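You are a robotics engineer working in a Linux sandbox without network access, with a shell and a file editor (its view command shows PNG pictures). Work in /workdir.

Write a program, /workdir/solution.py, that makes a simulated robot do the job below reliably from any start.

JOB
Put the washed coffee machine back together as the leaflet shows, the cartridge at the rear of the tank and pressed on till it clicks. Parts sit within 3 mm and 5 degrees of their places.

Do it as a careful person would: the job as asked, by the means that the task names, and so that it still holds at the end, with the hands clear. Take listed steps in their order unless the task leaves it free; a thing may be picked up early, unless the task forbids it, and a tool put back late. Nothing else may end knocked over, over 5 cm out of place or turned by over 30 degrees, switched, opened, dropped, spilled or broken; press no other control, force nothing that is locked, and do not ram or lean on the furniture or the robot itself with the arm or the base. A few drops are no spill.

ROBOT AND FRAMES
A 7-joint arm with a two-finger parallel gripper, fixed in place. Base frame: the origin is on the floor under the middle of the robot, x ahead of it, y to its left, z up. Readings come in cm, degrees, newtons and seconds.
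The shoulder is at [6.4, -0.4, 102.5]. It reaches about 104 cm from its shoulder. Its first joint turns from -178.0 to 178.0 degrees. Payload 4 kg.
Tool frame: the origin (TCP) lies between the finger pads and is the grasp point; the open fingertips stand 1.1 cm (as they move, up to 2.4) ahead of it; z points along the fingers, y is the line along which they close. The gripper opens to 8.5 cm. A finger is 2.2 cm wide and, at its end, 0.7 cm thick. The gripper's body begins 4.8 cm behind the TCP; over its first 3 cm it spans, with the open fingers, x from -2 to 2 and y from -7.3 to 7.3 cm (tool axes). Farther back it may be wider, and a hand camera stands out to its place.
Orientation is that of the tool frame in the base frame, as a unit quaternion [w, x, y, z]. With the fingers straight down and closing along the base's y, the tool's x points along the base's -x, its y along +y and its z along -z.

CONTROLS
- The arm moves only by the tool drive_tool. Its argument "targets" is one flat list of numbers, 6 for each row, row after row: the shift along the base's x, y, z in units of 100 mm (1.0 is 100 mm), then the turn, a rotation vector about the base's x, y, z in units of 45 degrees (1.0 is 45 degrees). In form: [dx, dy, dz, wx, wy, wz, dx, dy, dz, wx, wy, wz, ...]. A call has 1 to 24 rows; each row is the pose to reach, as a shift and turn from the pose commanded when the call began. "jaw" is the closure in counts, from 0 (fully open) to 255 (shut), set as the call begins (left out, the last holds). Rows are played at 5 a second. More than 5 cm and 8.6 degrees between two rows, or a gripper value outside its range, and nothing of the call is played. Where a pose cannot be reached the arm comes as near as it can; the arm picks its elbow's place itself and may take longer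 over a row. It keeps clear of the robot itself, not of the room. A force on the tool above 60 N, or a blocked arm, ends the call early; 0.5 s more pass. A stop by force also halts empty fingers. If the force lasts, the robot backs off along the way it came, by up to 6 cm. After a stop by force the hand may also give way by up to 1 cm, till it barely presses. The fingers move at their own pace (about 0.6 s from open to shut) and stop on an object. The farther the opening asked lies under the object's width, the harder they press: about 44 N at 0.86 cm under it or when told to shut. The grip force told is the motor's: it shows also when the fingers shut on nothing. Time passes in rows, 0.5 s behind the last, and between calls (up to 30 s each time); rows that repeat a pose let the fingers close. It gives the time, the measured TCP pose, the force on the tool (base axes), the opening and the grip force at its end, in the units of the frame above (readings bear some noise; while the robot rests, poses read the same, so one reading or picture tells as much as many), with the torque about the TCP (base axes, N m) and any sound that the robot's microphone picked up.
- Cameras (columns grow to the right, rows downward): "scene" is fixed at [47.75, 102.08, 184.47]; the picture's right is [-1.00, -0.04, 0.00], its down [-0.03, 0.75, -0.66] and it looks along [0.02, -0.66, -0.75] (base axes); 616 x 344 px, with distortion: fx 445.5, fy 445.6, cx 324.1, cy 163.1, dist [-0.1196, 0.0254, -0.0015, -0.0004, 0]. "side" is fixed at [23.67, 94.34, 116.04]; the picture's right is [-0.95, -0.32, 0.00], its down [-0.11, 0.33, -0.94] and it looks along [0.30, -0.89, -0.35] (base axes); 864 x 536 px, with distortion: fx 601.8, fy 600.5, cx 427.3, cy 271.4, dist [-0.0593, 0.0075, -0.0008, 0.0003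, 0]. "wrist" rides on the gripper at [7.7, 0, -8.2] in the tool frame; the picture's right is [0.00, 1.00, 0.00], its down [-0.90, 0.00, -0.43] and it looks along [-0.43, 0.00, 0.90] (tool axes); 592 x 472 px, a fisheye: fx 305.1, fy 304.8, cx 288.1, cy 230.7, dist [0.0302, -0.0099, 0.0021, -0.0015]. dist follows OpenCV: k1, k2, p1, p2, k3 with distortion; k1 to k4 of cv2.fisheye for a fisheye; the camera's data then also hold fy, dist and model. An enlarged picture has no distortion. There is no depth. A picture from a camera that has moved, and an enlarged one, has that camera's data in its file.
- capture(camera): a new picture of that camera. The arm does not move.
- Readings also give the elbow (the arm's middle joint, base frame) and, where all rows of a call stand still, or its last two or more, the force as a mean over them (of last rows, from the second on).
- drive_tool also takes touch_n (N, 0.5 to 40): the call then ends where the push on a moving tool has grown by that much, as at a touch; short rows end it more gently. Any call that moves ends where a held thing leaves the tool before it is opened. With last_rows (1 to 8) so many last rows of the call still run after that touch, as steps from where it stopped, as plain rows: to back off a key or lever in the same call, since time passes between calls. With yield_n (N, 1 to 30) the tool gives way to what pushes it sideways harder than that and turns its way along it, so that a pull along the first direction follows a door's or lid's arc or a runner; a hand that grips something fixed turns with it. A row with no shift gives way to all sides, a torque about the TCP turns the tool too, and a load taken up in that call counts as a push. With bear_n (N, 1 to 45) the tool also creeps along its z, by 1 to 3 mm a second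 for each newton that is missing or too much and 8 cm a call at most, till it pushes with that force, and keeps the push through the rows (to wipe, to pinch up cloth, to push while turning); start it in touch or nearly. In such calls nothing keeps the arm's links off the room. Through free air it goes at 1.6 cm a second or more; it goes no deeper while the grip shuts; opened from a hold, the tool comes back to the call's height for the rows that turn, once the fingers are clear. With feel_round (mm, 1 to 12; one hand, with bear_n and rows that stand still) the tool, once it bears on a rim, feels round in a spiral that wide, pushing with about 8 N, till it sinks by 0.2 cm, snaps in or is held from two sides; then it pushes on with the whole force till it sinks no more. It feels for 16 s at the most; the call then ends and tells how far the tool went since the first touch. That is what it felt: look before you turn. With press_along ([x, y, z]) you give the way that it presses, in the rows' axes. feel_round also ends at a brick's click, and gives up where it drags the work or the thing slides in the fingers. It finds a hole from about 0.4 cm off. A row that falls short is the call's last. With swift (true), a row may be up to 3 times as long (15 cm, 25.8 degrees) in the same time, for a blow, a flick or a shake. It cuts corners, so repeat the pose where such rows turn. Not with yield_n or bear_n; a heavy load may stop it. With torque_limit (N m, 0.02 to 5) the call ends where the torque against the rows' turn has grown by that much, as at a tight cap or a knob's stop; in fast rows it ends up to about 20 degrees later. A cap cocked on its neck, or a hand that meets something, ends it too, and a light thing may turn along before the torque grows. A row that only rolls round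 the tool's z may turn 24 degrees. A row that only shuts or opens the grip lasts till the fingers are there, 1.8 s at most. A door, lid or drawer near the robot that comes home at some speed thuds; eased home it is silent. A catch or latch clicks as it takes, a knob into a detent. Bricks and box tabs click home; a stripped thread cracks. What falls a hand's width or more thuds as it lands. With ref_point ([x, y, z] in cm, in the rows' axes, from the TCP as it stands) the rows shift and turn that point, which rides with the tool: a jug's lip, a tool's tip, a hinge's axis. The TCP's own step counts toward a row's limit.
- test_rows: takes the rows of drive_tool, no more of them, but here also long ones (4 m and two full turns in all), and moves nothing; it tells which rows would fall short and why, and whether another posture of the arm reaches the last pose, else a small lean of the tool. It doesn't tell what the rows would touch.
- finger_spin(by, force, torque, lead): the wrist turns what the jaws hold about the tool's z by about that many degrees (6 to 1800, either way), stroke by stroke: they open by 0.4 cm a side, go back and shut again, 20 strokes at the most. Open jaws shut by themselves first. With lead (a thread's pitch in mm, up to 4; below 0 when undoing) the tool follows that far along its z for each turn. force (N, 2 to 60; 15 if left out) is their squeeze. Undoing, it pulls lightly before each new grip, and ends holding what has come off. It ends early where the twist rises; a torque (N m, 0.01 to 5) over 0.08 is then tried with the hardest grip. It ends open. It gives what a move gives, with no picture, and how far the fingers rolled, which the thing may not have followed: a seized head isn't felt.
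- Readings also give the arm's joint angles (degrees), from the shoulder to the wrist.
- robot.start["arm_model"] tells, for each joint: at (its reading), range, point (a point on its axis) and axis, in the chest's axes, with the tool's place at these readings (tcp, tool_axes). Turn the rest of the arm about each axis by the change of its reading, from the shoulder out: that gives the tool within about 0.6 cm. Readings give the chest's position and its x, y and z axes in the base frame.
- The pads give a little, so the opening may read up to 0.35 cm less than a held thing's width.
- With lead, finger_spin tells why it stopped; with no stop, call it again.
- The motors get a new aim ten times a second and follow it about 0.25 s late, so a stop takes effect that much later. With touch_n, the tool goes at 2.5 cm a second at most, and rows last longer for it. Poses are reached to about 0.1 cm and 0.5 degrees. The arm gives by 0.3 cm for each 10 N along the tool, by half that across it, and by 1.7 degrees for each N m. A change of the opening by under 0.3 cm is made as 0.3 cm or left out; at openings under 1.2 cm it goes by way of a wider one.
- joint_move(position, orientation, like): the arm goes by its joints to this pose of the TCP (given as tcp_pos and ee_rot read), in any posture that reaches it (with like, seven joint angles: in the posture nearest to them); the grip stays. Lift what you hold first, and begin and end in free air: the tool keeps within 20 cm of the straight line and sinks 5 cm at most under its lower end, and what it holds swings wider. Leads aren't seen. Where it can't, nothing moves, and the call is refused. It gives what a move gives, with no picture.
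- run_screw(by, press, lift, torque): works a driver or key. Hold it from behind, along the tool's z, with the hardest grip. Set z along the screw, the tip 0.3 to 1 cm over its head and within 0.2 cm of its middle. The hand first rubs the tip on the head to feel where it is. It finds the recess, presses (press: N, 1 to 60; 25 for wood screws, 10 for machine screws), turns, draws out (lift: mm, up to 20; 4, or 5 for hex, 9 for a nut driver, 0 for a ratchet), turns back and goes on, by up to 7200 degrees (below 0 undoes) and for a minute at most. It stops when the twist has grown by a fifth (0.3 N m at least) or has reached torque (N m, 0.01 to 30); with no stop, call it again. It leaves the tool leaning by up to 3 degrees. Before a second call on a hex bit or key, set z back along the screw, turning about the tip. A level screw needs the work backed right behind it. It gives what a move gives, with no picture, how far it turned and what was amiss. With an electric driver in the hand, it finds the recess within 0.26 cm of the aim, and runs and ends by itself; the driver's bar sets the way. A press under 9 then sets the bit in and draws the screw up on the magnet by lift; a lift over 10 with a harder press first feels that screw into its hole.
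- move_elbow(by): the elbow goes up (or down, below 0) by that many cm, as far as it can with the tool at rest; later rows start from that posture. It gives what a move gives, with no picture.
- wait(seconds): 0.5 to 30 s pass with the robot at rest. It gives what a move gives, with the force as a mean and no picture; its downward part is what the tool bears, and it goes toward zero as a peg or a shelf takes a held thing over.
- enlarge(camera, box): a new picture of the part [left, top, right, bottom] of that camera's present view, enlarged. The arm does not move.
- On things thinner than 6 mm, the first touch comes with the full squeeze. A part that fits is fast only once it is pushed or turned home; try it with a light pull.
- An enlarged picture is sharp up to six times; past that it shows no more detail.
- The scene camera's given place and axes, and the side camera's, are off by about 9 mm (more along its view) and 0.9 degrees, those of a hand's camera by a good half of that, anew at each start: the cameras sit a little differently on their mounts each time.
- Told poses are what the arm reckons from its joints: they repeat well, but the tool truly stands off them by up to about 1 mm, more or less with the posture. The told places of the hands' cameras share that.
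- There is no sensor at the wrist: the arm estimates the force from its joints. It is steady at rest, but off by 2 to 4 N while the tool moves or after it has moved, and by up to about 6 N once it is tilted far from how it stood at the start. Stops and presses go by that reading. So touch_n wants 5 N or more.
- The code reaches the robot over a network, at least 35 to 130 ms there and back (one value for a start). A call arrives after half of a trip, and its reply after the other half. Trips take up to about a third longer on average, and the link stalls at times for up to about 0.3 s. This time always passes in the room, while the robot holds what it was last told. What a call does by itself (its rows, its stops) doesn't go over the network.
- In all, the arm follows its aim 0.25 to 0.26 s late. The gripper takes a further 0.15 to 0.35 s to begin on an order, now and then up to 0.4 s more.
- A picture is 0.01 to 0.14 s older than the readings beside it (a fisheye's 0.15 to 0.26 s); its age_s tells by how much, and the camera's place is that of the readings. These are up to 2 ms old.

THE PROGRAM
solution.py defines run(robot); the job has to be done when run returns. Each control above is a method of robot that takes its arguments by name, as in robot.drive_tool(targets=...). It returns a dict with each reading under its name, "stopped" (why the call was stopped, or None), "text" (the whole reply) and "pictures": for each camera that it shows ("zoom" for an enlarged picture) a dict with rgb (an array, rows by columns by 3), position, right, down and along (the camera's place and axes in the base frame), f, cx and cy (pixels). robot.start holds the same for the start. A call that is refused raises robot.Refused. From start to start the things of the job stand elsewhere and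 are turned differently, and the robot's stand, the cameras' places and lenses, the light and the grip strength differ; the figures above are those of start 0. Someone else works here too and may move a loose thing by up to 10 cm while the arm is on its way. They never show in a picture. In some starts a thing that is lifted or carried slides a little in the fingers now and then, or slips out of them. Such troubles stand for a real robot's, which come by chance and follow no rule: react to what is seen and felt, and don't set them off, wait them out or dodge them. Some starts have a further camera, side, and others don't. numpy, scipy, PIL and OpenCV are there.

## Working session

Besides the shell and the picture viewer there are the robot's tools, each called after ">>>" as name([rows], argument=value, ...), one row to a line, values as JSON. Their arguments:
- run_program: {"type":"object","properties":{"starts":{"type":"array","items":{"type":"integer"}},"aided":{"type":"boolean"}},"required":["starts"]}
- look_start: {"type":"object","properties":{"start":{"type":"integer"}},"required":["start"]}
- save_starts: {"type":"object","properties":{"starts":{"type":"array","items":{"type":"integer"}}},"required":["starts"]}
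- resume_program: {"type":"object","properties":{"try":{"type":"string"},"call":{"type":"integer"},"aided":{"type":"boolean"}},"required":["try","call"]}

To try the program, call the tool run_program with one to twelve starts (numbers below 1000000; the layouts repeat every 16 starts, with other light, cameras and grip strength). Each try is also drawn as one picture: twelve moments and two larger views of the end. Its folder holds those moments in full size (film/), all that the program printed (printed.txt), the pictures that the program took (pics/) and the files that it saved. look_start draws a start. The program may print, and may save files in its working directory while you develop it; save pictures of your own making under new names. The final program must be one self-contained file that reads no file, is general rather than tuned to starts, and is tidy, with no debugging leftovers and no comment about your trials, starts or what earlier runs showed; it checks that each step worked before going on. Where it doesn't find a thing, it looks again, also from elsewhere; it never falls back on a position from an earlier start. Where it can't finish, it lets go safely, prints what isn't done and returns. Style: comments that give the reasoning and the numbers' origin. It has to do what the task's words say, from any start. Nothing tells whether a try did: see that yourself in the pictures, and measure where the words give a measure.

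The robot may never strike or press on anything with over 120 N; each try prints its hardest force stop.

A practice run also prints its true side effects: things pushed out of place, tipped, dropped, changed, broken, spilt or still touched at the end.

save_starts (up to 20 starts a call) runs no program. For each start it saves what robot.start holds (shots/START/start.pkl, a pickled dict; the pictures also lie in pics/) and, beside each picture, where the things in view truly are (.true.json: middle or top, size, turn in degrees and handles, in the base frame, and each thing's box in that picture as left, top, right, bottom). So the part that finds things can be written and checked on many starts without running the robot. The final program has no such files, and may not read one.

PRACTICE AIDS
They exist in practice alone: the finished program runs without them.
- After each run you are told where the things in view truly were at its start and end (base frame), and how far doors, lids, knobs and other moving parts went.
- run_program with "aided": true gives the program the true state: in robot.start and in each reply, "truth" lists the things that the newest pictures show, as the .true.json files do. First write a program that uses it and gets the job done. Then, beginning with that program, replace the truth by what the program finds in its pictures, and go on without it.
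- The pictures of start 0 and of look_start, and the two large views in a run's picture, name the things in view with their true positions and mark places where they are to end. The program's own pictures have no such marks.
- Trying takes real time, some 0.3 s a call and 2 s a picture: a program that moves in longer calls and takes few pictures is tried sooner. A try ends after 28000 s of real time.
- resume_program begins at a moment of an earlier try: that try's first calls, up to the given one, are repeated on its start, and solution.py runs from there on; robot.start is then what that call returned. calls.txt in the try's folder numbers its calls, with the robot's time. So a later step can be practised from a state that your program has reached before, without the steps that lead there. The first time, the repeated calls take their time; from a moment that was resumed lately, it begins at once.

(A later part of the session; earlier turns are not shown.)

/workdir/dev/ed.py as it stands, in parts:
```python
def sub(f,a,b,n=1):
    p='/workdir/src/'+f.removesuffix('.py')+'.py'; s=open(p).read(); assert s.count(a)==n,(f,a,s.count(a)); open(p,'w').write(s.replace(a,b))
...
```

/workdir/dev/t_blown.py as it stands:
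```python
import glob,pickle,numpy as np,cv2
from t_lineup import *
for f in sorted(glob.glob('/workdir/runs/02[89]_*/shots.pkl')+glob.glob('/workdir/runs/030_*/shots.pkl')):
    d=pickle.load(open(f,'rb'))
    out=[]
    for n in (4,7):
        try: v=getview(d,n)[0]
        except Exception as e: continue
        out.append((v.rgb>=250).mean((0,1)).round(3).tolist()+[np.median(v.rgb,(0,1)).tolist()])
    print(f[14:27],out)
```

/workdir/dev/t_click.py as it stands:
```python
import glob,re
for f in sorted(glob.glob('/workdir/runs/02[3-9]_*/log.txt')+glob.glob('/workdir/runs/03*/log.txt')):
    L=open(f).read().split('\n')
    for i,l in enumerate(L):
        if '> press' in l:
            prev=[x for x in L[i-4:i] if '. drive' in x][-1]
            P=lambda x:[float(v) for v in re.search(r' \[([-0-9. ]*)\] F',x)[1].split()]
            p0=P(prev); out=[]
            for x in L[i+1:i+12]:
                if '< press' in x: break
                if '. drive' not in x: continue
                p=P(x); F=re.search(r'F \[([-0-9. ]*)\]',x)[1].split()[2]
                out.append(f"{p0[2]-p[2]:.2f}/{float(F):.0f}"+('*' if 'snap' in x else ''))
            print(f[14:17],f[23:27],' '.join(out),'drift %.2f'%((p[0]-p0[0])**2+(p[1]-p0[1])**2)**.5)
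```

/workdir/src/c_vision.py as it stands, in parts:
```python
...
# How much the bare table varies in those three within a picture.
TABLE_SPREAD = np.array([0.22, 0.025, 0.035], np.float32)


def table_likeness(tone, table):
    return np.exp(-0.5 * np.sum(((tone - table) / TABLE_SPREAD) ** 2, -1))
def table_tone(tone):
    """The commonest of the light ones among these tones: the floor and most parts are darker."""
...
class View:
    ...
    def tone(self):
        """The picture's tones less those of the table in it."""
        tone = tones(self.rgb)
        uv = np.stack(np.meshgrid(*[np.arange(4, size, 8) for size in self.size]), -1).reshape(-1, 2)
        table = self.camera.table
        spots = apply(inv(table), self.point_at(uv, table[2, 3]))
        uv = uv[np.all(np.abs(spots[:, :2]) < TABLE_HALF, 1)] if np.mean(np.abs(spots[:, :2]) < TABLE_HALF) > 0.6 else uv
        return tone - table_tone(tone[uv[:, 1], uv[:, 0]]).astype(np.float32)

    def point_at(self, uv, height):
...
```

```bash
cd /workdir; cat src/g_look.py
```

```text
from f_plan import *


# ----------------------------------------------------------------------------------------
# Looking about.
# ----------------------------------------------------------------------------------------
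# A thing that is there shows its colour on half its surface or more.
COLOURED = 0.4
# A push that has grown by this much (N) on the way down means that something is in the way.
BUMP = 12.0
# So few points of its edges, under half of what a small part has in full view, tell nothing about a thing.
FEW = 55


def upright(model, pose):
    """A level frame under a body's middle, to turn it about."""
    return shift(*apply(pose, model.middle)[:2], apply(pose, model.points)[:, 2].min())


def offset(model, a, b, turns=1):
    """How far apart two poses of a model are: its middle (cm) and its turn (degrees)."""
    angle = np.linalg.norm(rotvec(a @ inv(b))) if turns else angle_between(a[:3, 2], b[:3, 2])
    return np.linalg.norm(apply(a, model.middle) - apply(b, model.middle)), angle


def lack(sights, count):
    """For each line of sight, by what share `count` of it falls short of the best line's."""
    ways, index = np.unique(np.round(sights, 2), axis=0, return_inverse=True)
    counts = np.array([count(way) for way in ways])
    return (1 - counts / max(counts.max(), 1))[index]


class Lookout:
    """Carries the hand about, and keeps the scene true to what the wrist camera shows."""

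    def __init__(self, robot):
        self.arm = Arm(robot)
        self.scene = Scene(find_table(robot.start['pictures']))
        self.camera = Camera(robot, self.arm.pose, self.scene.table)
        # The part in the hand, the tool's pose in its frame, and the width it is held by.
        self.held, self.grip, self.width = None, None, None
        # Things that have to be looked for, each with the point where it was last.
        self.lost = {}
        # For each part, its poses in the frames of the holders that it may have slipped into.
        self.holders = {name: {} for name in PARTS}
        # For each thing, the poses where it seemed to be till a closer look.
        self.mirages = {name: [] for name in PARTS}
        # The parts whose ends have yet to be told apart, and whether the hand has met something.
        self.untold, self.bumped = set(), False

    # ------------------------------------------------------------------ getting about
    def balls(self, opening=None):
        balls = hand_balls(round(opening or self.arm.opening, 1))
        if self.held:
            points = apply(inv(self.grip), PARTS[self.held].model.surface(200)[0])
            balls = np.concatenate([balls, np.column_stack([points, np.full(len(points), 0.1)])])
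        return balls

    def in_hand(self):
        return [(PARTS[self.held].model, self.arm.pose @ inv(self.grip))] if self.held else []

    def feel_held(self):
        """Notices by the fingers' opening that the part has slipped out."""
        if self.held and self.arm.opening < max(self.width - 0.6, 0.08):
            (model, pose), name = self.in_hand()[0], self.held
            self.held, self.lost[name] = None, apply(pose, model.middle)
            self.arm.open_to(self.width + 0.3)
            raise Trouble(f'the {name} has slipped out of the fingers')

    @property
    def least(self):
        """How high the hand passes over the bare table. A part is carried low, so that it doesn't
        fall far if it slips. Else the hand stays over the loose parts (12 cm), and till the leaflet
        is found over that too (26 cm)."""
        return self.scene.height + (29 if 'leaflet' not in self.scene.poses else 3 if self.held and not self.lost else 13)

    def travel(self, goal, opening=None, watch=()):
        """Goes up, over and, by feel, down to a pose. Before it goes down it sets the fingers and
        checks that the things in `watch` are still in their places."""
        arm, may_rise = self.arm, True
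        hands = [self.balls(width) for width in (np.linspace(arm.opening, opening, 4) if opening else [None])]
        # The arm picks its elbow's place as it rises, so the swing is worked out again up there.
        for legs_left in range(8, -1, -1):
            way = route(arm, self.scene, goal, hands, self.least, may_rise and legs_left, self.held, legs_left > 3)
            if way is None:
                self.scene.failed.append(goal)
                self.edge_away()
                raise Trouble('there is no free way for the arm')
            up, angles, down = way
            if len(up) > 1:
                may_rise = arm.play(paced(up))
            else:
                may_rise = arm.swing(angles, arm.forward(angles[-1:])[0] if down is None else down[0])
            self.feel_held()
            if arm.stopped or not (may_rise or len(up) > 1):
                raise self.bump(goal, f'the arm was stopped on its way: {arm.stopped or "out of reach"}')
            if len(up) == 1 and down is not None:
                break
        if opening:
            arm.open_to(opening)
            if arm.opening > opening + 0.4:
                arm.open_to(arm.opening + 1)
                raise self.bump(goal, 'there is something between the fingers')
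        if watch:
            self.confirm(watch)
        if not arm.play([*paced(down), goal] if len(down) > 1 else [goal], touch_n=BUMP):
            self.feel_held()
            arm.glide(shift(0, 0, 2) @ arm.pose)
            raise self.bump(goal, 'the hand met something on its way down')
        self.feel_held()

    def come_inland(self, bound_for):
        """Draws the held part away from the table's front edge before it is raised, as it could fall to the
        floor there if it slipped. It goes as far and as low as there is room, but not past its goal."""
        arm, table, (model, pose) = self.arm, self.scene.table, self.in_hand()[0]
        here, there = (apply(inv(table) @ place, model.middle) for place in (pose, bound_for))
        steps, best = np.arange(0, min(there[1], INLAND - TABLE_HALF[1]) - here[1]), (1.5, None)
        for side, climb in itertools.product((0, -0.6, 0.6, -1.2, 1.2), (0.15, 0.5, 1)) if len(steps) else ():
            way = np.array([shift(far * table[:3, :3] @ (side, 1, climb)) @ arm.pose for far in steps])
            gaps = self.scene.clearance(arm_balls(arm, way, self.balls()))
            count = np.argmin([*(gaps > np.minimum(2.5, gaps[0] - 0.1 + 0.1 * steps)) & (arm.strain(way) < 3), False])
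            merit = (count - 1) * (1 - 0.4 * climb - 0.1 * abs(side - np.sign(there[0] - here[0])))
            best = max(best, (merit, way[:count]), key=lambda choice: choice[0])
        if best[1] is not None:
            arm.play(paced(best[1], 2.0), touch_n=BUMP)
            self.feel_held()
            if arm.stopped:
                raise self.bump(best[1][-1], f'the {self.held} met something')

    def edge_away(self):
        """Moves the hand by 2 cm: up, back or aside, whichever way has the most room."""
        arm = self.arm
        ways = [Z, -arm.pose[:3, 2], *(unit(radial(side) + Z / 3) for side in range(0, 360, 45))]
        poses = np.array([[shift(far * way) @ arm.pose for far in (1, 2)] for way in ways])
        room = self.scene.clearance(arm_balls(arm, poses, self.balls())).sum(1)
        arm.glide(poses[room.argmax(), 1], touch_n=BUMP)

    def bump(self, goal, message):
        """The trouble of a hand that didn't get to its goal. Things near it are then in doubt."""
        self.scene.failed.append(goal)
        self.bumped = True
        for name, pose in self.scene.poses.items():
            if name not in self.scene.bases and np.linalg.norm((pose - self.arm.pose)[:2, 3]) < 25:
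                self.lose(name)
        return Trouble(message)

    def view(self, middle, radius):
        return self.camera.view(self.arm.pose, self.arm.opening, middle, radius)

    def looks_steeply(self):
        """Whether the camera looks down enough to tell how far from it a thing stands."""
        return angle_between(self.arm.pose[:3, :3] @ SIGHT, -Z) < 45

    def look_from(self, target, distance, radius, cost):
        """A view of a target from the best place at that distance; `cost` rates poses and lines of sight."""
        opening = None if self.held else FULL_OPENING
        for distance in distance + np.arange(0, 25, 6):
            poses, strain, sights = viewpoints(self.arm, self.scene, self.camera, target, distance, self.balls(opening))
            low = self.scene.too_low(placed(poses, self.balls(opening)), self.least)
            if len(poses):
                best = np.argmin(strain + cost(poses, sights) + low)
                self.travel(poses[best], opening if self.arm.opening < 8 else None)
                return self.view(target, radius)
        raise Trouble('there is no place to look from')

    def look_down(self, target, distance, radius):
        return self.look_from(target, distance, radius, lambda poses, sights: angle_between(sights, -Z) / 20)

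    def in_sight(self, eye, points, name):
        """Which of these points of a thing no other thing hides from that eye."""
        return ~np.any([model.hides(*(apply(inv(pose), spots) for spots in (eye, points))) for model, pose in self.others(name)], 0)

    def look_round(self, target, distance, radius, count, earlier=(), apart=40, of=None):
        """The earlier views and so many more, from sides that far apart (degrees) and with the hand turned
        differently. With `of`, a part's name and pose, they are from where other things hide little of it."""
        views = list(earlier)

        def sameness(poses, sights):
            cost = angle_between(sights, -Z) / 40
            if of:
                points = apply(of[1], PARTS[of[0]].model.surface(60)[0])
                cost = cost + 6 * lack(sights, lambda way: self.in_sight(target - distance * way, points, of[0]).sum())
            if views:
                sides = np.min([angle_between(sights, target - view.pose[:3, 3]) for view in views], 0)
                turns = np.min([angle_between(poses[:, :3, 1], view.tool[:3, 1]) for view in views], 0)
                cost = cost - 2.5 * (np.minimum(sides / apart, 1) + np.minimum(turns / 70, 1))
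            return cost

        for _ in range(count):
            views.append(self.look_from(target, distance, radius, sameness))
        return views

    def sweep(self, depth=-9):
        """Five views along the table, that far behind its middle line, and one towards its back."""
        table = self.scene.table
        start = np.sign(apply(inv(table), self.arm.pose[:3, 3])[0] or 1)
        shots = [((start * x, depth, 0), 54, 28, -Z) for x in (44, 22, 0, -22, -44)] + [((5, 15, 8), 62, 45, (0, 0.6, -0.8))]
        return [self.look_from(apply(table, target), distance, radius, lambda poses, sights: (
            angle_between(sights, table[:3, :3] @ way) / 12 + angle_between(poses[:, :3, 1], table[:3, 0]) / 40))
            for target, distance, radius, way in shots]

    # ------------------------------------------------------------------ finding things
    def guess(self, name, pose=None, loose=1.0):
        """A thing, with what is in it, as it may have moved on the table or in its holder."""
        scene, model = self.scene, PARTS[name].model
        known = scene.poses.get(name, pose)
        pose = known if pose is None else pose
        bodies = [(model, pose)] + [(body, pose @ inv(known) @ place) for body, place in scene.bodies(scene.group(name)[1:])]
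        if name == 'scoop' and name in scene.bases:
            # Its round handle lets it turn anyhow. It is top-heavy, and leans to any side as far as its
            # hole lets it: by 10 degrees in the block.
            lean = 10 if scene.bases[name] == 'block' else 0
            upright_again = np.degrees(np.cross(pose[:3, 2], Z))
            likely = [np.r_[0, 0, 0, upright_again + lean * radial(side)] for side in range(0, 360 if lean else 1, 40)]
            likely += [np.r_[0, 0, 0, upright_again * (not lean) + spin * Z] for spin in np.outer(range(30, 181, 30), (1, -1)).flat]
            give = [0.2, 0.2, 0.02, 7, 7, 20] if lean else [0.2, 0.2, 0.3, 3, 3, 20]
            return Guess(bodies, give, shift(apply(pose, 1.4 * Z)), likely)
        if scene.bases.get(name) == 'block':
            return Guess(bodies, [0.2, 0.2, 0.02, 4, 4, 0], shift(apply(pose, 1.4 * Z)))
        if name in scene.bases:
            return Guess(bodies, [0.3, 0.3, 0.3, 3, 3, 5 * bool(PARTS[name].turns)], upright(model, pose))
        spin = min(8, 50 / model.reach) * loose
        if name in scene.perched:
            return Guess(bodies, [0.6 * loose] * 3 + [spin] * 3, pose @ shift(model.middle))
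        if name == 'scoop' and 'block' in scene.poses and PARTS['block'].model.distance(
                apply(inv(scene.poses['block']) @ pose, model.points)).min() < 0.3:
            # Its bowl may lie on the block's foot, 0.4 cm up, with the tip of its handle on the table.
            return Guess(bodies, [loose, loose, 0, 3, 3, spin], shift(pose[:3, 3]))
        return Guess(bodies, [loose, loose, 0, 0, 0, spin], upright(model, pose))

    def others(self, name):
        """The bodies that may hide a thing."""
        groups = [part for thing in (name, *self.lost) for part in self.scene.group(thing)]
        return self.scene.bodies(without=groups) + self.in_hand()

    def edge_count(self, name, views):
        """How many points of a thing's edges the views can show."""
        return sum(len(view.edges(self.scene.bodies([name])[0], self.others(name))['points']) for view in views)

    def proof(self, views, guess, others, least=SURE):
        """How much speaks for a fitted guess: 0 unless it is over the table, a view has most of it, and
        its edges and colour are there; else the more, the more of its edges are."""
        model, pose = guess.bodies[0]
        points = apply(pose, model.surface(60)[0])
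        # A rod is easily taken to be where the table's own edge runs.
        on_table = np.all(np.abs(apply(inv(self.scene.table), points)[:, :2]) < TABLE_HALF - 1.3, 1).any()
        if (guess.support < least or not on_table or max(view.shows(points).mean() for view in views) < 0.6
                or colour_support(views, guess.bodies[0], others + guess.bodies[1:]) < COLOURED):
            return 0
        return (guess.support - SEEN) * np.sqrt(guess.count)

    def find(self, name, views, around, radius, rests, least=SURE):
        """Searches the views for a thing, and enters it in the scene if it is there. It is taken to be
        on the table in one of these rests or, if none are given, to lie anyhow on other things."""
        scene, part, others = self.scene, PARTS[name], self.others(name)
        model, tried, most, best = part.model, [], 0, None
        scene.perched = scene.perched - {name} if rests else scene.perched | {name}

        def among(pose, poses):
            return any(np.less(offset(model, pose, other, part.turns), (1.2, 15)).all() for other in poses)

        for rough in (search(views, part, rests, around, radius, scene.table) if rests
                      else search_anyhow(views, part, around, radius, others, scene.height)):
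            points = apply(rough, model.surface(60)[0])
            if among(rough, tried) or any(
                    np.mean(body.distance(apply(inv(place), points)) < 0) > 0.2 for body, place in others):
                continue
            # The block's ends differ only while the pipe stands in it. Else the least turn is the likeliest.
            ends = sorted(rough @ part.likenesses(), key=lambda end: offset(model, end, scene.poses.get(name, rough))[1])
            for pose in ends[:2 if 'pipe' in scene.group(name)[1:] else 1]:
                guess = self.guess(name, pose)
                # A fit that is half way there is given more steps.
                for _ in range(3):
                    before = guess.support
                    fit(views, [guess], others, max(0.9, model.reach / 18))
                    if not max(0.33, before + 0.03) < guess.support < 0.7:
                        break
                proof = self.proof(views, guess, others, least)
                if proof > most and not among(guess.pose, self.mirages[name]):
                    most, best = proof, guess.pose
            tried += [rough, guess.pose]
            if len(tried) >= (8 if most else 24) * (1 if rests else 3):
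                break
        if most:
            scene.move(name, best @ inv(scene.poses.setdefault(name, best)))
            self.lost.pop(name, None)
            if part.mark:
                self.untold.add(name)
        return bool(most)

    def find_again(self, name, views, around, radius, rests):
        """Finds a lost thing. In one view a small part can be mistaken for the edges of others, so
        unless it is just where it was, it has to be found in two closer views from other sides too."""
        scene, part = self.scene, PARTS[name]
        before = scene.poses.get(name)
        for view in views:
            view.known, view.maps = self.others(name), {}
        for _ in range(3):
            if not self.find(name, views, around, radius, rests):
                break
            pose = scene.poses[name]
            if name not in ORDER or (before is not None and np.less(offset(part.model, before, pose, part.turns), (0.4, 6)).all()):
                return True
            self.lost[name] = middle = apply(pose, part.model.middle)
            reach = part.model.reach
            close = self.look_round(middle, 24 + reach, 4 + reach, 2, views[:1], 35 if rests else 18, (name, pose))[1:]
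            # Close up, faint inner edges count too, so less support has to do.
            if self.find(name, close, middle, 0, rests, least=0.49):
                return True
            self.mirages[name].append(scene.remove(name))
        return False

    def find_in_holder(self, name, views):
        """Checks whether a part is in a place that it was taken from or was being put into."""
        scene = self.scene
        for base, place in self.holders[name].items():
            scene.poses[name], scene.bases[name] = scene.poses[base] @ place, base
            others = self.others(name)
            guess = refine(views, self.guess(name), others, 0.5)
            if self.proof(views, guess, others):
                scene.poses[name] = guess.pose
                del self.lost[name]
                return True
            scene.remove(name)
        return False

    def tell_ends(self, name):
        """Looks at the mark of a part whose ends are much alike, and turns its pose round if need be:
        in light and shade alike, the tank's spigot is redder than its floor by 0.1 or more, and so is the
        outlet's nozzle than its socket. Where the mark can't be seen, as in a tank on its side, the ends
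        stay untold."""
        model, pose = self.scene.bodies([name])[0]
        points, face = model.surface(4000)
        marked = np.flatnonzero(model.colours[face] == PARTS[name].mark)
        points, face = points[marked], face[marked]
        flip = shift(model.middle) @ turn(Z, 180) @ shift(-model.middle)
        middle, distance, eyes = apply(pose, model.middle), 28, []

        def visible(eye, pose):
            local = apply(inv(pose), eye)
            facing = model.normals[face] @ unit(local - points.mean(0)) > 0.2
            return facing & ~model.hides(local, points) & self.in_sight(eye, apply(pose, points), name)

        def hidden(poses, sights):
            again = sum(angle_between(sights, middle - eye) < 15 for eye in eyes)
            return 3 * again + 6 * lack(sights, lambda way: min(
                visible(middle - distance * way, pose @ end).sum() for end in (np.eye(4), flip)))

        for _ in range(3):
            view = self.look_from(middle, distance, model.reach + 2, hidden)
            eyes.append(view.pose[:3, 3])
            self.refit(name, [view])
            tones_seen = []
            for end in (self.scene.poses[name], self.scene.poses[name] @ flip):
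                spots = apply(end, points[visible(eyes[-1], end)])
                spots = spots[view.shows(spots)]
                tones_seen.append(sample(view.tone, view.pixels(spots)[None])[0, :, 1].mean() if len(spots) else np.nan)
            if abs(tones_seen[0] - tones_seen[1]) > 0.07:
                self.scene.poses[name] = self.scene.poses[name] @ (flip if tones_seen[0] < tones_seen[1] else np.eye(4))
                self.untold.remove(name)
                return

    def refit(self, name, views, spread=0.6):
        """Corrects a thing's pose by these views; tells how far it was off (cm)."""
        guess, before = refine(views, self.guess(name, loose=0.5), self.others(name), spread), self.scene.poses[name]
        if guess.count < FEW:
            return 0
        if guess.support < SEEN:
            self.lose(name)
            raise Trouble(f'the {name} is not where it was')
        self.scene.move(name, guess.motion)
        far, angle = offset(PARTS[name].model, before, guess.pose, PARTS[name].turns)
        return far + np.radians(angle) * PARTS[name].model.reach

    def lose(self, name):
        """Marks a thing as lost, and for a part in a holder that one too."""
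        scene = self.scene
        for thing in filter(None, (scene.bases.get(name), name)):
            self.lost[thing] = apply(scene.poses[thing], PARTS[thing].model.middle)

    def confirm(self, names):
        """Checks, from where the hand is, those of these things that it has well in view, and in
        one wide picture the other loose things beside which it is to go down."""
        scene, eye = self.scene, self.arm.pose @ self.camera.on_tool
        names = dict.fromkeys(scene.bases.get(name, name) for name in names)
        for name in names:
            model, pose = scene.bodies([name])[0]
            middle = apply(pose, model.middle)
            if angle_between(apply(inv(eye), middle), Z) < 40 and self.refit(
                    name, [self.view(middle, model.reach + 3)], 0.8) > 1.2:
                raise Trouble(f'the {name} has been moved')
        wide = self.view(apply(eye, 10 * Z), 99)
        for name in [name for name in scene.poses if name not in (*names, *scene.bases, 'leaflet')]:
            (model, pose), others, guess = scene.bodies([name])[0], self.others(name), self.guess(name, loose=0.3)
            near = np.linalg.norm((pose - self.arm.pose)[:2, 3]) < 22 + model.reach
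            if near and wide.nears((model, pose)) and wide.shows(apply(pose, model.surface(60)[0]), others).mean() > 0.5:
                fit([wide], [guess], others, 0.25)
                # Where a thing has gone, shadows and the like bear out a quarter of its edges at the most.
                if guess.count > 40 and guess.support < 0.28:
                    self.lose(name)
                    raise Trouble(f'the {name} is not where it was')

    def survey(self):
        """Finds all the things, and with them how the camera sits on its mount."""
        scene, middle = self.scene, self.scene.table[:3, 3]
        scene.poses, scene.bases, self.lost = {}, {}, {}
        views = self.sweep()
        self.guess_mount(views)
        for name in ('leaflet', 'machine'):
            if not self.find(name, views, middle, 70, PARTS[name].rests[:1]):
                self.lost[name] = middle
        self.find_lost()
        close = self.calibrate()
        # The pipe and the tube dry in the block, and are looked for as one with it.
        scene.poses.update(block=np.eye(4), pipe=BLOCK_HOLES['pipe'], tube=BLOCK_HOLES['tube'])
        scene.bases.update(pipe='block', tube='block')
        self.lost = {name: middle for name in ['block', *ORDER] if name not in scene.bases}
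        # The more things are known, seen from near and far, the more exactly they give the mount;
        # and with a better mount, more of them are found.
        self.align(views + close)
        for _ in range(2):
            if [name for name in list(self.lost) if self.find(name, views, middle, 70, PARTS[name].rests[:1])]:
                self.align(views + close)
        edges = Guess([(TABLE_TOP, scene.table)], [2, 2, 0, 0, 0, 2], scene.table)
        fit(views, [edges], scene.bodies(), 2.0)
        if edges.support > SEEN:
            scene.table[:] = edges.pose

    def guess_mount(self, views):
        """A first fit of the camera's mount, to what is most like the machine. With the mount as it is
        told, the views may disagree by half a centimetre, and then they bear nothing out."""
        scene, machine = self.scene, PARTS['machine']
        best = (SURE, np.eye(4), scene.height)
        for rough in search(views, machine, machine.rests, scene.table[:3, 3], 70, scene.table)[:5]:
            guess, self.camera.mount = self.guess('machine', rough), np.eye(4)
            fit(views, [guess], [], 1.2, calibrate=True)
            if guess.support > best[0]:
                best = (guess.support, self.camera.mount, guess.pose[2, 3])
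        _, self.camera.mount, scene.table[2, 3] = best

    def align(self, views):
        """Fits the camera's mount and all the known things together."""
        names = [name for name in self.scene.poses if name not in (*self.scene.bases, *self.lost)]
        guesses = [self.guess(name, loose=0.5) for name in names]
        fit(views, guesses, [], 0.3, calibrate=True)
        for name, guess in zip(names, guesses):
            self.scene.move(name, guess.motion)
        self.scene.table[2, 3] = self.scene.poses['machine'][2, 3]

    def calibrate(self):
        """Fits the camera's mount to five views of the machine, and returns these."""
        scene, mount = self.scene, self.camera.mount
        for _ in range(3):
            views = self.look_round(apply(scene.poses['machine'], 8 * Z), 36, 17, 5)
            guess = Guess(scene.bodies(['machine']), [1, 1, 0, 0, 0, 3], scene.poses['machine'])
            fit(views, [guess], [], 0.8, calibrate=True)
            # Had it been moved in between, no one pose would suit nearly all of its edges.
            if guess.support > 0.7:
                scene.table[2, 3] = guess.pose[2, 3]
                scene.poses['machine'] = guess.pose
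                return views
            self.camera.mount = mount
            self.lost['machine'] = guess.pose[:3, 3]
            self.find_lost()
        raise Trouble("the machine's pictures don't agree with each other")

    def look_for(self, name, around):
        """Looks for a thing on the table round its last place, from above and from two sides; then closely in
        its holders; then on top of what stands there; then all over the table and the machine. Tells whether it is found."""
        scene, part, reach = self.scene, PARTS[name], PARTS[name].model.reach

        def in_holders():
            poses = [scene.poses[base] @ place for base, place in self.holders[name].items()]
            return any(self.find_in_holder(name, self.look_round(apply(pose, part.model.middle), 24 + reach, 4 + reach, 2, of=(name, pose)))
                       for pose in poses if np.linalg.norm((pose[:3, 3] - around)[:2]) < 15)

        def on_things(place, apart):
            middle = place + 12 * Z
            return name in ORDER and self.find_again(name, self.look_round(middle, 38, 17, 3, apart=apart), middle, 15, [])

        def on_table(depth):
            return self.find_again(name, self.sweep(depth), scene.table[:3, 3], 70, part.rests)

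        views = [self.look_down(around, 38 + reach, 16 + reach)]
        if self.find_in_holder(name, views) or self.find_again(name, views, around, 14, part.rests):
            return True
        views = self.look_round(around, 44, 26, 2, views)
        # Only steep views show the inside of the tank, only slanted ones what lies under the basket.
        return (self.find_in_holder(name, views) or self.find_again(name, views, around, 24, part.rests)
                or in_holders() or on_things(around, 20) or on_table(-14)
                or on_things(scene.poses.get('machine', scene.table)[:3, 3], 45) or on_table(6))

    def find_lost(self):
        scene = self.scene
        while self.lost:
            name, around = next(iter(self.lost.items()))
            if name in scene.bases:
                around, base = scene.poses[name][:3, 3], scene.bases[name]
                self.holders[name][base] = inv(scene.poses[base]) @ scene.remove(name)
            self.mirages[name] = []
            if not self.look_for(name, np.r_[around[:2], scene.height]):
                del self.lost[name]
                scene.remove(name)
                if name != 'leaflet':
                    raise Missing(f'the {name} is nowhere to be seen')
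```

```bash
cd /workdir/dev; python3 t_blown.py
```

```text
028_start1107 []
028_start1110 []
028_start1111 []
028_start1113 []
028_start1114 []
028_start1115 [[0.0, 0.0, 0.0, [147.0, 136.0, 116.0]], [0.0, 0.0, 0.0, [157.0, 145.0, 124.0]]]
028_start1116 []
028_start1117 []
028_start1118 []
028_start1119 []
029_start1120 []
029_start1121 []
029_start1122 []
029_start1123 []
029_start1124 [[0.0, 0.0, 0.0, [116.0, 117.0, 99.0]], [0.0, 0.0, 0.0, [144.0, 137.0, 108.0]]]
029_start1126 []
029_start1127 []
029_start1129 []
029_start1131 [[0.0, 0.0, 0.0, [154.0, 134.0, 103.0]], [0.0, 0.0, 0.0, [152.0, 133.0, 103.0]]]
029_start1135 [[0.0, 0.0, 0.0, [163.0, 148.0, 120.0]], [0.0, 0.0, 0.0, [146.0, 133.0, 108.0]]]
030_start1125 [[0.0, 0.0, 0.0, [151.0, 147.0, 127.0]], [0.0, 0.0, 0.0, [163.0, 158.0, 137.0]]]
030_start1128 [[0.088, 0.0, 0.0, [220.0, 141.0, 92.0]], [0.057, 0.0, 0.0, [214.0, 137.0, 90.0]]]
030_start1130 [[0.0, 0.0, 0.0, [147.0, 143.0, 122.0]], [0.0, 0.0, 0.0, [146.0, 142.0, 122.0]]]
030_start1132 []
030_start1133 []
030_start1134 []
030_start1139 []
030_start1142 [[0.0, 0.0, 0.0, [120.0, 122.0, 116.0]], [0.0, 0.0, 0.0, [133.0, 128.0, 110.0]]]
030_start1143 [[0.0, 0.0, 0.0, [138.0, 124.0, 104.0]], [0.0, 0.0, 0.0, [154.0, 139.0, 116.0]]]
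030_start1147 []
```

```bash
cd /workdir/dev; cat ed.py; cat > /tmp/e.py <<'E'
import sys; sys.path.insert(0,'/workdir/dev')
from ed import *
sub('c_vision.py','''        return tone - table_tone(tone[uv[:, 1], uv[:, 0]]).astype(np.float32)
''','''        tone -= table_tone(tone[uv[:, 1], uv[:, 0]]).astype(np.float32)
        # An overexposed channel may have any higher value, so there a hue is taken as near to grey as it can be.
        hue, full = tone[..., 1:], self.rgb > 245
        tone[..., 1:] = np.where(np.where(hue < GREY, full[..., ::2], full[..., 1:2]), GREY, hue)
        return tone
''')
sub('c_vision.py','''TABLE_SPREAD = np.array([0.22, 0.025, 0.035], np.float32)
''','''TABLE_SPREAD = np.array([0.22, 0.025, 0.035], np.float32)
# The redness and blueness of grey things, less the table's.
GREY = np.array([-0.02, 0.055], np.float32)
''')
E
python3 t_o1128.py; python3 /tmp/e.py; python3 t_o1128.py
```

```text
def sub(f,a,b,n=1):
    p='/workdir/src/'+f.removesuffix('.py')+'.py'; s=open(p).read(); assert s.count(a)==n,(f,a,s.count(a)); open(p,'w').write(s.replace(a,b))
def between(f,a,b,new):
    p='/workdir/src/'+f.removesuffix('.py')+'.py'; s=open(p).read(); i=s.index(a); j=s.index(b,i) if b else len(s); open(p,'w').write(s[:i]+new+s[j:])
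[4] sup 0.65 n 63 col 0.09 [54.42 37.85 73.91]
   tone [[0.201, 0.309, 0.332], [-0.274, -0.244, -0.142], [0.084, 0.094, 0.104]] [[253.2, 190.0, 138.6], [255.0, 214.0, 158.0], [255.0, 219.0, 162.0]]
[7] sup 0.66 n 64 col 0.06 [54.53 37.91 73.91]
   tone [[0.254, 0.367, 0.391], [-0.282, -0.256, -0.176], [0.096, 0.106, 0.127]] [[251.8, 196.2, 149.8], [255.0, 215.0, 159.0], [255.0, 220.0, 167.4]]
[4, 7, 10, 13, 16, 19] sup 0.72 n 126 col 0.06 [54.75 38.09 73.91]
   rank [57, 68] 168
   mirage sup 0.59 n 56 col 0.50 [ 75.81 -46.24  73.91] [47.68  7.41  0.  ]
[562, 565, 568, 571, 574, 577] sup 0.68 n 135 col 0.05 [54.45 37.77 73.91]
   rank [44, 51, 63, 67] 157
[590, 593, 596, 599, 602, 605] sup 0.72 n 121 col 0.07 [54.47 38.04 73.91]
   rank [60, 80, 86] 163
[4] sup 0.65 n 63 col 0.92 [54.42 37.85 73.91]
   tone [[0.201, 0.309, 0.332], [-0.02, -0.02, -0.02], [0.084, 0.094, 0.104]] [[253.2, 190.0, 138.6], [255.0, 214.0, 158.0], [255.0, 219.0, 162.0]]
[7] sup 0.66 n 64 col 0.80 [54.53 37.91 73.91]
   tone [[0.254, 0.367, 0.391], [-0.02, -0.02, -0.02], [0.096, 0.106, 0.127]] [[251.8, 196.2, 149.8], [255.0, 215.0, 159.0], [255.0, 220.0, 167.4]]
[4, 7, 10, 13, 16, 19] sup 0.72 n 126 col 0.84 [54.75 38.09 73.91]
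   rank [2, 4] 168
   mirage sup 0.59 n 56 col 0.50 [ 75.81 -46.24  73.91] [47.68  7.41  0.  ]
[562, 565, 568, 571, 574, 577] sup 0.68 n 135 col 0.81 [54.45 37.77 73.91]
   rank [0, 1, 4, 7] 157
[590, 593, 596, 599, 602, 605] sup 0.72 n 121 col 0.87 [54.47 38.04 73.91]
   rank [0, 4, 6, 7] 163
```

```bash
cd /workdir; python3 dev/t_click.py | tail -62; grep -n -B6 -A22 "> press" runs/030_start1142/log.txt | cut -c1-230 | head -50
```

```text
023 1013 0.01/11 0.02/16 0.03/21 0.01/26 0.04/7 0.48/30 0.84/42 0.81/12 drift 0.25
023 1013 0.38/10 0.39/16 0.42/21 0.41/26 0.32/7 0.40/32 0.42/44 0.35/11 drift 0.75
023 1013 0.00/11 0.00/16 0.01/21 0.01/26 0.02/7 0.50/30 0.67/43 0.64/12 drift 0.10
023 1015 0.01/10 0.45/14* 0.45/6 drift 0.03
023 1022 0.16/10 0.66/14* 0.66/6 drift 0.07
023 1023 -0.03/10 0.02/16 0.03/21 0.05/25 0.17/10 1.09/28 1.59/41 1.57/13 drift 0.33
023 1023 0.70/7 0.70/16 0.71/21 0.71/26 0.64/10 0.68/31 0.69/44 0.64/13 drift 0.89
023 1023 0.07/10 0.21/15 0.28/20 0.30/26 0.14/11 0.57/29 0.59/43 0.59/4 drift 0.59
023 1023 0.07/10 0.14/16 0.31/20 0.77/24* 0.76/9 drift 0.02
023 1027 0.08/10 0.21/15 0.31/20 0.76/24* 0.76/9 drift 0.13
023 1030 0.12/10 0.29/16 0.72/19* 0.71/7 drift 0.01
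023 1034 0.09/10 0.18/16 0.58/19* 0.58/7 drift 0.10
023 1037 0.16/9 0.30/15 0.76/19* 0.75/7 drift 0.03
024 1029 0.14/10 0.31/15 0.74/20* 0.73/7 drift 0.12
024 1031 0.13/10 0.18/16 0.31/21 0.83/24* 0.82/7 drift 0.11
024 1032 0.16/10 0.19/16 0.35/20 0.40/25 0.36/8 1.18/28* 1.17/9 drift 0.48
024 1033 0.11/10 0.19/16 0.35/20 0.77/24* 0.76/8 drift 0.23
024 1035 0.21/9 0.73/13* 0.72/7 drift 0.09
024 1036 0.23/9 0.71/14* 0.70/7 drift 0.04
024 1038 0.12/9 0.17/16 0.32/21 0.76/25* 0.75/8 drift 0.20
024 1039 0.02/10 0.03/16 0.04/21 0.06/25 0.86/11* 0.96/4 drift 0.95
024 1040 0.14/10 0.17/16 0.35/20 0.37/25 0.32/8 0.90/28* 0.88/11 drift 0.27
024 1041 0.10/10 0.17/15 0.34/20 0.40/25 0.35/9 0.87/28* 0.85/10 drift 0.46
025 1042 0.10/10 0.15/16 0.30/21 0.37/25 0.33/9 0.81/31* 0.79/9 drift 0.50
025 1043 0.27/8 0.74/14* 0.71/7 drift 0.23
025 1044 0.10/10 0.34/15 0.73/20* 0.72/8 drift 0.04
025 1045 0.09/10 0.24/16 0.72/19* 0.72/6 drift 0.06
025 1046 0.10/10 0.14/16 0.32/20 0.83/24* 0.82/8 drift 0.12
025 1047 0.10/10 0.14/15 0.31/20 0.75/24* 0.74/8 drift 0.04
025 1049 0.08/10 0.13/16 0.29/20 0.36/25 0.30/8 0.79/29* 0.77/11 drift 0.33
025 1051 0.06/10 0.17/15 0.56/19* 0.55/8 drift 0.16
025 1055 0.11/10 0.28/15 0.74/19* 0.73/8 drift 0.01
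028 1107 0.22/9 0.73/14* 0.72/6 drift 0.11
028 1110 0.18/10 0.66/14* 0.66/5 drift 0.03
028 1111 0.11/10 0.28/15 0.77/19* 0.76/7 drift 0.10
028 1113 0.07/10 0.24/16 0.73/19* 0.72/7 drift 0.05
028 1114 0.09/10 0.13/16 0.28/21 0.35/25 0.34/9 0.88/30* 0.87/10 drift 0.49
028 1115 0.12/9 0.19/15 0.36/20 0.41/25 0.72/16* 0.73/4 drift 0.18
028 1116 0.12/9 0.18/15 0.34/20 0.43/25 1.17/14* 1.18/4 drift 0.32
028 1117 0.13/10 0.56/14* 0.55/7 drift 0.02
028 1118 0.12/10 0.27/15 0.37/20 0.79/24* 0.78/8 drift 0.14
028 1119 0.11/10 0.15/16 0.29/20 0.34/26 0.31/10 0.94/28* 0.93/11 drift 0.01
029 1120 0.05/10 0.26/15 0.67/19* 0.66/7 drift 0.04
029 1121 0.07/10 0.12/15 0.32/20 0.36/26 0.31/8 0.81/29* 0.77/12 drift 0.41
029 1122 0.02/11 0.46/15* 0.46/6 drift 0.05
029 1123 0.10/10 0.18/15 0.36/20 0.46/25 0.51/10 1.20/28 1.22/44 1.16/15* drift 0.42
029 1124 0.19/9 0.24/15 0.40/20 0.92/24* 0.88/9 drift 0.05
029 1126 0.09/10 0.17/16 0.30/20 0.36/26 0.37/8 0.90/29* 0.89/10 drift 0.60
029 1127 0.22/10 0.33/15 0.74/20* 0.73/7 drift 0.08
029 1129 0.12/10 0.29/15 0.33/21 0.78/24* 0.78/8 drift 0.10
029 1131 0.14/10 0.19/16 0.33/20 0.46/25 0.79/16* 0.79/4 drift 0.12
029 1135 0.15/9 0.19/16 0.33/20 0.41/26 0.33/8 0.92/28* 0.90/11 drift 0.26
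030 1125 0.14/10 0.17/16 0.33/20 0.37/26 0.31/8 0.90/30* 0.88/10 drift 0.32
030 1128 0.12/10 0.26/15 0.32/21 0.79/24* 0.78/8 drift 0.07
030 1130 0.13/10 0.30/15 0.72/19* 0.72/7 drift 0.11
030 1132 0.15/10 0.34/15 0.77/20* 0.78/8 drift 0.13
030 1133 0.23/9 0.73/14* 0.73/6 drift 0.12
030 1134 0.10/10 0.31/15 0.71/19* 0.70/7 drift 0.07
030 1139 0.12/10 0.16/15 0.34/20 0.40/25 0.40/10 0.98/28* 0.95/12 drift 0.37
030 1142 0.15/10 0.18/16 0.33/20 0.41/26 0.37/8 1.14/28 1.28/43 1.26/12 drift 0.55
030 1143 0.10/10 0.55/14* 0.54/6 drift 0.10
030 1147 0.15/9 0.31/15 0.37/20 0.78/24* 0.76/9 drift 0.15
428-[ 120  231.1]  . drive 3  [ 64.58   1.77 104.76] F [1.  0.4 0.4] w 1.28 q [ 2 40  0 48  0 92  1]  
429-[ 120  231.1]  > lower cartridge
430-[ 121  236.5]   . drive 24 {'touch_n': 7.0} [64.58  1.85 98.98] F [ 0.3 -0.4 -0.5] w 1.28 q [ 2 41  0 57  0 82  0]  
431-[ 122  240.8]   . drive 19 {'touch_n': 7.0} [64.61  1.79 94.66] F [ 0.2 -0.2  4.7] w 1.28 q [ 1 42  0 62  0 76  1]  
432-[ 123  242.5]   . drive 9 {'touch_n': 7.0} [64.61  1.91 94.65] F [-0.2 -0.7  2.1] w 1.28 q [ 2 42  0 62  0 76  0] stopped in row 5: the force on the tool changed by as much as was asked; the commanded pose now lies on the row'
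433-[ 123  242.5]  < lower 0 (0.0s)
434:[ 123  242.5]  > press
435-[ 124  244.7]   . drive 8 {'bear_n': 12, 'press_along': [0, 0, -1]} [64.62  1.89 94.5 ] F [-1.79 -0.34  9.73] w 1.28 q [ 2 42  0 62  0 75  0]  
436-[ 125  246.8]   . drive 8 {'bear_n': 17, 'press_along': [0, 0, -1]} [64.74  1.88 94.47] F [-2.52 -0.54 15.9 ] w 1.28 q [ 2 42  0 62  0 75  0]  
437-[ 126  249.0]   . drive 8 {'bear_n': 22, 'press_along': [0, 0, -1]} [64.82  1.88 94.32] F [-2.36 -0.5  20.21] w 1.28 q [ 2 42  0 63  0 74  0]  
438-[ 127  251.2]   . drive 8 {'bear_n': 27, 'press_along': [0, 0, -1]} [64.96  1.91 94.24] F [-1.56 -0.27 25.59] w 1.28 q [ 2 42  0 63  0 74  0]  
439-[ 128  267.9]   . drive 8 {'bear_n': 33, 'press_along': [0, 0, -1], 'feel_round': 4} [64.96  1.84 94.28] F [ 0.89 -0.32  7.57] w 1.28 q [ 2 43  0 62  0 76  1]  
440-[ 129  270.1]   . drive 8 {'bear_n': 39, 'press_along': [0, 0, -1]} [65.33  1.92 93.51] F [-0.82 -2.01 27.8 ] w 1.28 q [ 2 43  0 64  1 72  0]  
441-[ 130  272.2]   . drive 8 {'bear_n': 45, 'press_along': [0, 0, -1]} [65.37  1.9  93.37] F [-4.51 -3.59 43.03] w 1.28 q [ 2 43  0 64  0 72  0]  
442-[ 131  274.4]   . drive 8 {'bear_n': 5, 'press_along': [0, 0, -1]} [65.16  1.92 93.39] F [ 4.13 -2.83 12.39] w 1.28 q [ 2 43  0 63  0 73  0]  
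443-[ 131  274.4]  < press False (0.0s)
444-[ 132  279.3]  . drive 13 {'touch_n': 20} [ 64.33   1.91 103.1 ] F [ 0.  -0.3 -2.4] w 1.28 q [ 2 41  0 49  0 91  1]  
445-[ 132  279.3] <! put Trouble("the cartridge doesn't click")
446-[ 132  279.3] PRINT Trying again: the cartridge doesn't click.
447-[ 132  279.3] > put cartridge
448-[ 132  279.3]  > next_step
449-[ 132  279.3]  < next_step t[0 c0.1] t[0 c0.0] machine[0 c1.1] grips [-0.09 -0.01  4.79]a90w1.3/c0.0 [0.  0.  6.1]a90w1.3/c0.0 (1.3s)
450-[ 132  279.3]  > travel
451-[ 133  281.8]   . drive 2  [ 64.3    1.92 103.9 ] F [ 0.1  0.1 -2.7] w 1.28 q [ 2 41  0 48  0 93  1]  
452-[ 134  283.8]   . drive 5  [ 63.55   1.85 118.95] F [ 0.  -0.5 -2.3] w 1.28 q [  2  40   0  21  -1 113   1]  
453-[ 135  286.4]   . joint 0  [ 59.94   2.43 108.06] F [-0.4  0.8 -1.7] w 1.28 q [ 1 30 -2 60  1 87 22]  
454-[ 136  288.4]   . joint 0  [56.59  2.78 97.84] F [ 0.9 -0.6 -1.1] w 1.28 q [ 3 29 -1 80  1 69 43]  
455-[ 137  290.0]   . joint 0  [54.65  2.78 97.83] F [ 0.8  0.2 -1.8] w 1.28 q [ 2 27 -2 83  1 70 56]  
456-[ 138  290.0]   view 138
```

```bash
cd /workdir; cat dev/spy.py; grep -n -A14 "'cartridge'" src/b_parts.py | head -60
```

```text
import pickle, time as _time, traceback
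np.set_printoptions(suppress=True, precision=2, linewidth=200)
class Spy:
    def __init__(s, r):
        s.r = r; s.start = r.start; s.Refused = r.Refused; s.n = 0; s.t = r.start.get('time_s', 0)
        s.things = {t['name']: t for t in r.start.get('truth', []) or []}; s.fresh = set(); s.log = open('log.txt', 'w'); s.depth = 0
    def say(s, *a):
        _print(f'[{s.n:4d} {s.t:6.1f}]', ' ' * s.depth + ' '.join(str(x) for x in a), file=s.log, flush=True)
    def __getattr__(s, k):
        f = getattr(s.r, k)
        def g(**kw):
            try: rep = f(**kw)
            except Exception as e:
                s.n += 1; s.say('REFUSED', k, e); raise
            s.n += 1; s.t = rep.get('time_s', s.t)
            if rep.get('truth') and k in ('enlarge', 'capture'):
                s.fresh = {t['name'] for t in rep['truth']}
                for t in rep['truth']: s.things[t['name']] = t
            if k not in ('enlarge', 'capture'):
                o = {a: b for a, b in kw.items() if a not in ('targets', 'position', 'orientation', 'like')}
                snd = [(a, b) for a, b in rep.items() if 'sound' in a or 'hear' in a]
                s.say('.', k[:5], len(kw.get('targets', [])) // 6, o or '', np.array(rep['tcp_pos']), 'F', np.array(rep.get('mean force', rep['contact_force'])), 'w', rep['gripper_width'],
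                      'q', np.round(rep['joint angles']).astype(int), rep['stopped'] or '', snd or '')
                if rep.get('heard') and rep['heard'] != 'snap': print('HEARD', s.n, rep['heard'], JOB.held)
            return rep
        return g
SPY = None; JOB = None; SHOTS = []
def errors(names):
    out = []
    tp = truth_poses([t for n, t in SPY.things.items() if n in SPY.fresh])
    for n in names:
        pose = JOB.in_hand()[0][1] if n == JOB.held else JOB.scene.poses.get(n)
        if pose is None or n not in tp or n in ('leaflet', 'block'): continue
        m = PARTS[n].model; t = [t for t in SPY.things.values() if TRUTH_NAMES.get(t['name']) == n][0]
        d = apply(pose, m.middle + (n == 'machine') * np.array([0, 0.2, -0.125])) - t['centre']; k = PARTS[n].turns
        yaw = (heading(pose[:3, 0]) - t['yaw'] + 180 / k) % (360 / k) - 180 / k if k else 0
        out.append(f"{n}: d{d} yaw {yaw:.1f} tilt {angle_between(pose[:3, 2], Z):.1f}/{t.get('tilt', 0)}")
    return '; '.join(out)
def state():
    return dict(poses={k: v.copy() for k, v in JOB.scene.poses.items()}, bases=dict(JOB.scene.bases), table=JOB.scene.table.copy(), mount=JOB.camera.mount.copy(), held=JOB.held, grip=JOB.grip,
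                width=JOB.width, lost=dict(JOB.lost), n=SPY.n, t=SPY.t, tool=JOB.arm.pose, angles=JOB.arm.angles, opening=JOB.arm.opening,
                extra={k: copy.deepcopy(v) for k, v in vars(JOB).items() if k not in ('arm', 'scene', 'camera', 'held', 'grip', 'width', 'lost')}, things=dict(SPY.things), fresh=set(SPY.fresh))
def traced(cls, name, after=None, keep=False):
    f = getattr(cls, name)
    def g(self, *a, **kw):
        SPY.say('>', name, *[x for x in a if isinstance(x, str)]); SPY.depth += 1; t = _time.process_time()
        if keep: SHOTS.append(dict(kind='state', what=name, args=[x for x in a if isinstance(x, str)], **state()))
        try: r = f(self, *a, **kw)
        except Exception as e:
            SPY.depth -= 1; SPY.say('<!', name, repr(e)); raise
        SPY.depth -= 1
        if after: SPY.say('<', name, after(self, r, *a), f'({_time.process_time() - t:.1f}s)')
        return r
    setattr(cls, name, g)
def describe(pl):
    out = []
    for st, g in pl.path:
        w = st.cost[:, g].argmin(); T = st.tool(w, g)
        out.append(f"{st.base or 't'}[{angle_between(T[:3,2],-Z):.0f}{'r%d'%st.ways[w][1] if st.ways[w][1] else ''}{'f%.1f'%st.ways[w][2] if st.ways[w][2] else ''} c{st.cost[w,g]:.1f}]")
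    gs = [g for _, g in pl.path[::2]]
    return ' '.join(out) + ' grips ' + ' '.join(f'{apply(pl.grips[g],(0,0,fingertip(pl.widths[g])))}a{heading(pl.grips[g][:3,1]):.0f}w{pl.widths[g]:.1f}/c{pl.costs[g]:.1f}' for g in gs)
_fit = fit
def fit(views, guesses, others, *a, **kw):
    before = [g.pose.copy() for g in guesses]
    _fit(views, guesses, others, *a, **kw)
    names = {id(p.model): n for n, p in PARTS.items()}
    for g, b in zip(guesses, before):
        m = g.bodies[0][0]
        SPY.say('fit', names.get(id(m)), f'sup {g.support:.2f} n {g.count} moved', apply(g.pose, m.middle) - apply(b, m.middle), rotvec(g.pose @ inv(b)))
_view = Camera.view
def view(self, *a):
    v = _view(self, *a)
    if SHOTS and 'after' not in SHOTS[-1]: pass
    SHOTS.append(dict(state(), kind='view', jpg=cv2.imencode('.png', v.rgb)[1], told=v.told, f=v.f, centre=v.centre))
    SPY.say('view', SPY.n); return v
Camera.view = view
_init = Job.__init__
def init(self, robot):
    global JOB
    JOB = self; _init(self, robot)
Job.__init__ = init
traced(Planner, 'next_step', lambda s, r, *a: describe(s))
traced(Job, 'survey', lambda s, r: 'mount ' + str(s.camera.mount[:3, 3]) + str(rotvec(s.camera.mount)) + f' h {s.scene.height:.2f} lost {list(s.lost)}')
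for _n in ('take', 'put'): traced(Job, _n, lambda s, r, n, *a: errors([n, 'machine']), True)
for _n in ('refit', 'line_up', 'measure', 'sits', 'tell_ends', 'find', 'find_in_holder', 'settle'): traced(Job, _n, lambda s, r, n, *a: f'{r} ' + errors(dict.fromkeys([n, PARTS[n].carrier] if s.held == n else [n])))
traced(Job, 'refit_held', lambda s, r, *a: f'{r} ' + errors([s.held]))
for _n in ('lower', 'press'): traced(Job, _n, lambda s, r, *a: r)
for _n in ('travel', 'calibrate', 'let_go', 'review', 'straighten'): traced(Job, _n)
def verdict():
    """true end places against the seats (needs aided)"""
    if not SPY.things: return ''
    for cam in ('wrist', 'scene'): SPY.capture(camera=cam)
    T = {TRUTH_NAMES.get(k): t for k, t in SPY.things.items()}
    m = T['machine']; M = shift(m['centre']) @ turn(Z, m['yaw']) @ shift(-PARTS['machine'].model.middle - [0, 0.2, -0.125]); out = []
    for n in ORDER:
        p = PARTS[n]; t = T.get(n)
        if t is None: out.append(n + ' ?'); continue
        d = apply(inv(M), t['centre']) - apply(p.seat, p.model.middle); k = p.turns
        yaw = (t['yaw'] - m['yaw'] + 180 / k) % (360 / k) - 180 / k if k else 0
        if np.linalg.norm(d) > 0.22 or abs(yaw) > 2.5 or t.get('tilt', 0) > 2: out.append(f"{n} {d} yaw {yaw:.0f} tilt {t.get('tilt')}")
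    return 'OFF: ' + '; '.join(out)
_print = print
def print(*a):
    if SPY: SPY.say('PRINT', *a)
    _print(f'[{SPY.n}]' if SPY else '', *a)
_run = run
def run(robot):
    global SPY
    SPY = Spy(robot)
    try:
        if 'RESUME' in globals():
            first = pickle.loads(RESUME); SPY.start = first['start']; st = first['state']; SPY.n = st['n']; SPY.things = st['things']
            def survey(self):
                self.arm.note(SPY.drive_tool(targets=[0.0] * 6)); self.scene.poses, self.scene.bases = st['poses'], st['bases']; self.scene.table[:] = st['table']; self.camera.mount = st['mount']
                self.held, self.grip, self.width, self.lost = st['held'], st['grip'], st['width'], st['lost']; vars(self).update(st['extra'])
            Job.survey = survey
        _run(SPY)
    except Exception:
        SPY.say(traceback.format_exc()); print(traceback.format_exc()[-400:])
    finally:
        if JOB is not None and hasattr(JOB, 'lost'): SHOTS.append(dict(kind='state', what='end', args=[], **state()))
        pickle.dump(dict(shots=SHOTS, start={k: v for k, v in SPY.start.items()}), open('shots.pkl', 'wb'))
        try: print(verdict())
        except Exception as e: print('verdict', repr(e))
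        print('calls', SPY.n, 'time', SPY.t, 'cpu', round(_time.process_time()))
104:    'cartridge': Part(
105-        [Lathe([(0, 0), (1.3, 0), (1.3, 4.87), (1.11, 5.06), (0, 5.06)], 'white'),
106-         Lathe([(0, 5.06), (0.65, 5.06), (0.65, 8.6), (0.55, 8.7), (0, 8.7)], 'blue')],
107-        downs=(X, -Z), steady=2, turns=0, seat=(-8.5, 3.2, 11.35), carrier='tank', depth=9.7, play=(0.03, 5, 0),
108-        sites=[Site((0, 0, 8.1), Y, 1.3), Site((0, 0, 6.8), Y, 1.3, 0.5),
109-               Site((0, 0, 4.2), Y, 2.6), Site((0, 0, 2.8), Y, 2.6)]),
110-    'pipe': Part(
111-        [rod(0.6, 0, 11.7, 'steel', 0.15)],
112-        downs=(X, -Z), turns=0, seat=(-8.5, 0, 11.35), carrier='tank', depth=9.7, rim=2.15, play=(0.05, 3, 0),
113-        sites=[Site((0, 0, 11), Y, 1.2), Site((0, 0, 8.5), Y, 1.2, 0.5), Site((0, 0, 6), Y, 1.2, 0.5)]),
114-    'tank lid': Part(
115-        [Box(2.9, 5.5, (0.55, 0.83), 'dark'), Box(2.52, 5.13, (0, 0.55), 'dark'),
116-         ring(0.73, 1.0, 0.55, 0.831, 'dark')]
117-        + [Box(0.58, (s * 2.23, s * 4.58), (0.6, 2.44), 'dark', 0.16) for s in (-1, 1)],
118-        downs=(-Z, Z, (0.57, 0, 0.82)), turns=2, seat=(-8.5, 0, 20.45), carrier='tank', guide='pipe',
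--
191:ORDER = ['tank', 'cartridge', 'pipe', 'tank lid', 'jug', 'jug lid', 'tube', 'bracket', 'basket', 'mesh',
192-         'basket lid', 'scoop', 'outlet arm']
193-
194-# The table's top is 120 x 70 cm. Its frame lies in the middle of the top, y away from the robot.
195-TABLE_HALF = np.array([60.0, 35.0])
196-TABLE_HEIGHT = 74.0
197-TABLE_TOP = Model([Box(*TABLE_HALF, (-0.01, 0))])
198-
199-
200-# ----------------------------------------------------------------------------------------
201-# The hand, in the tool's frame: the gripper's linkage, its body, the camera and the wrist.
202-# ----------------------------------------------------------------------------------------
203-FULL_OPENING = 8.5
204-
205-
```

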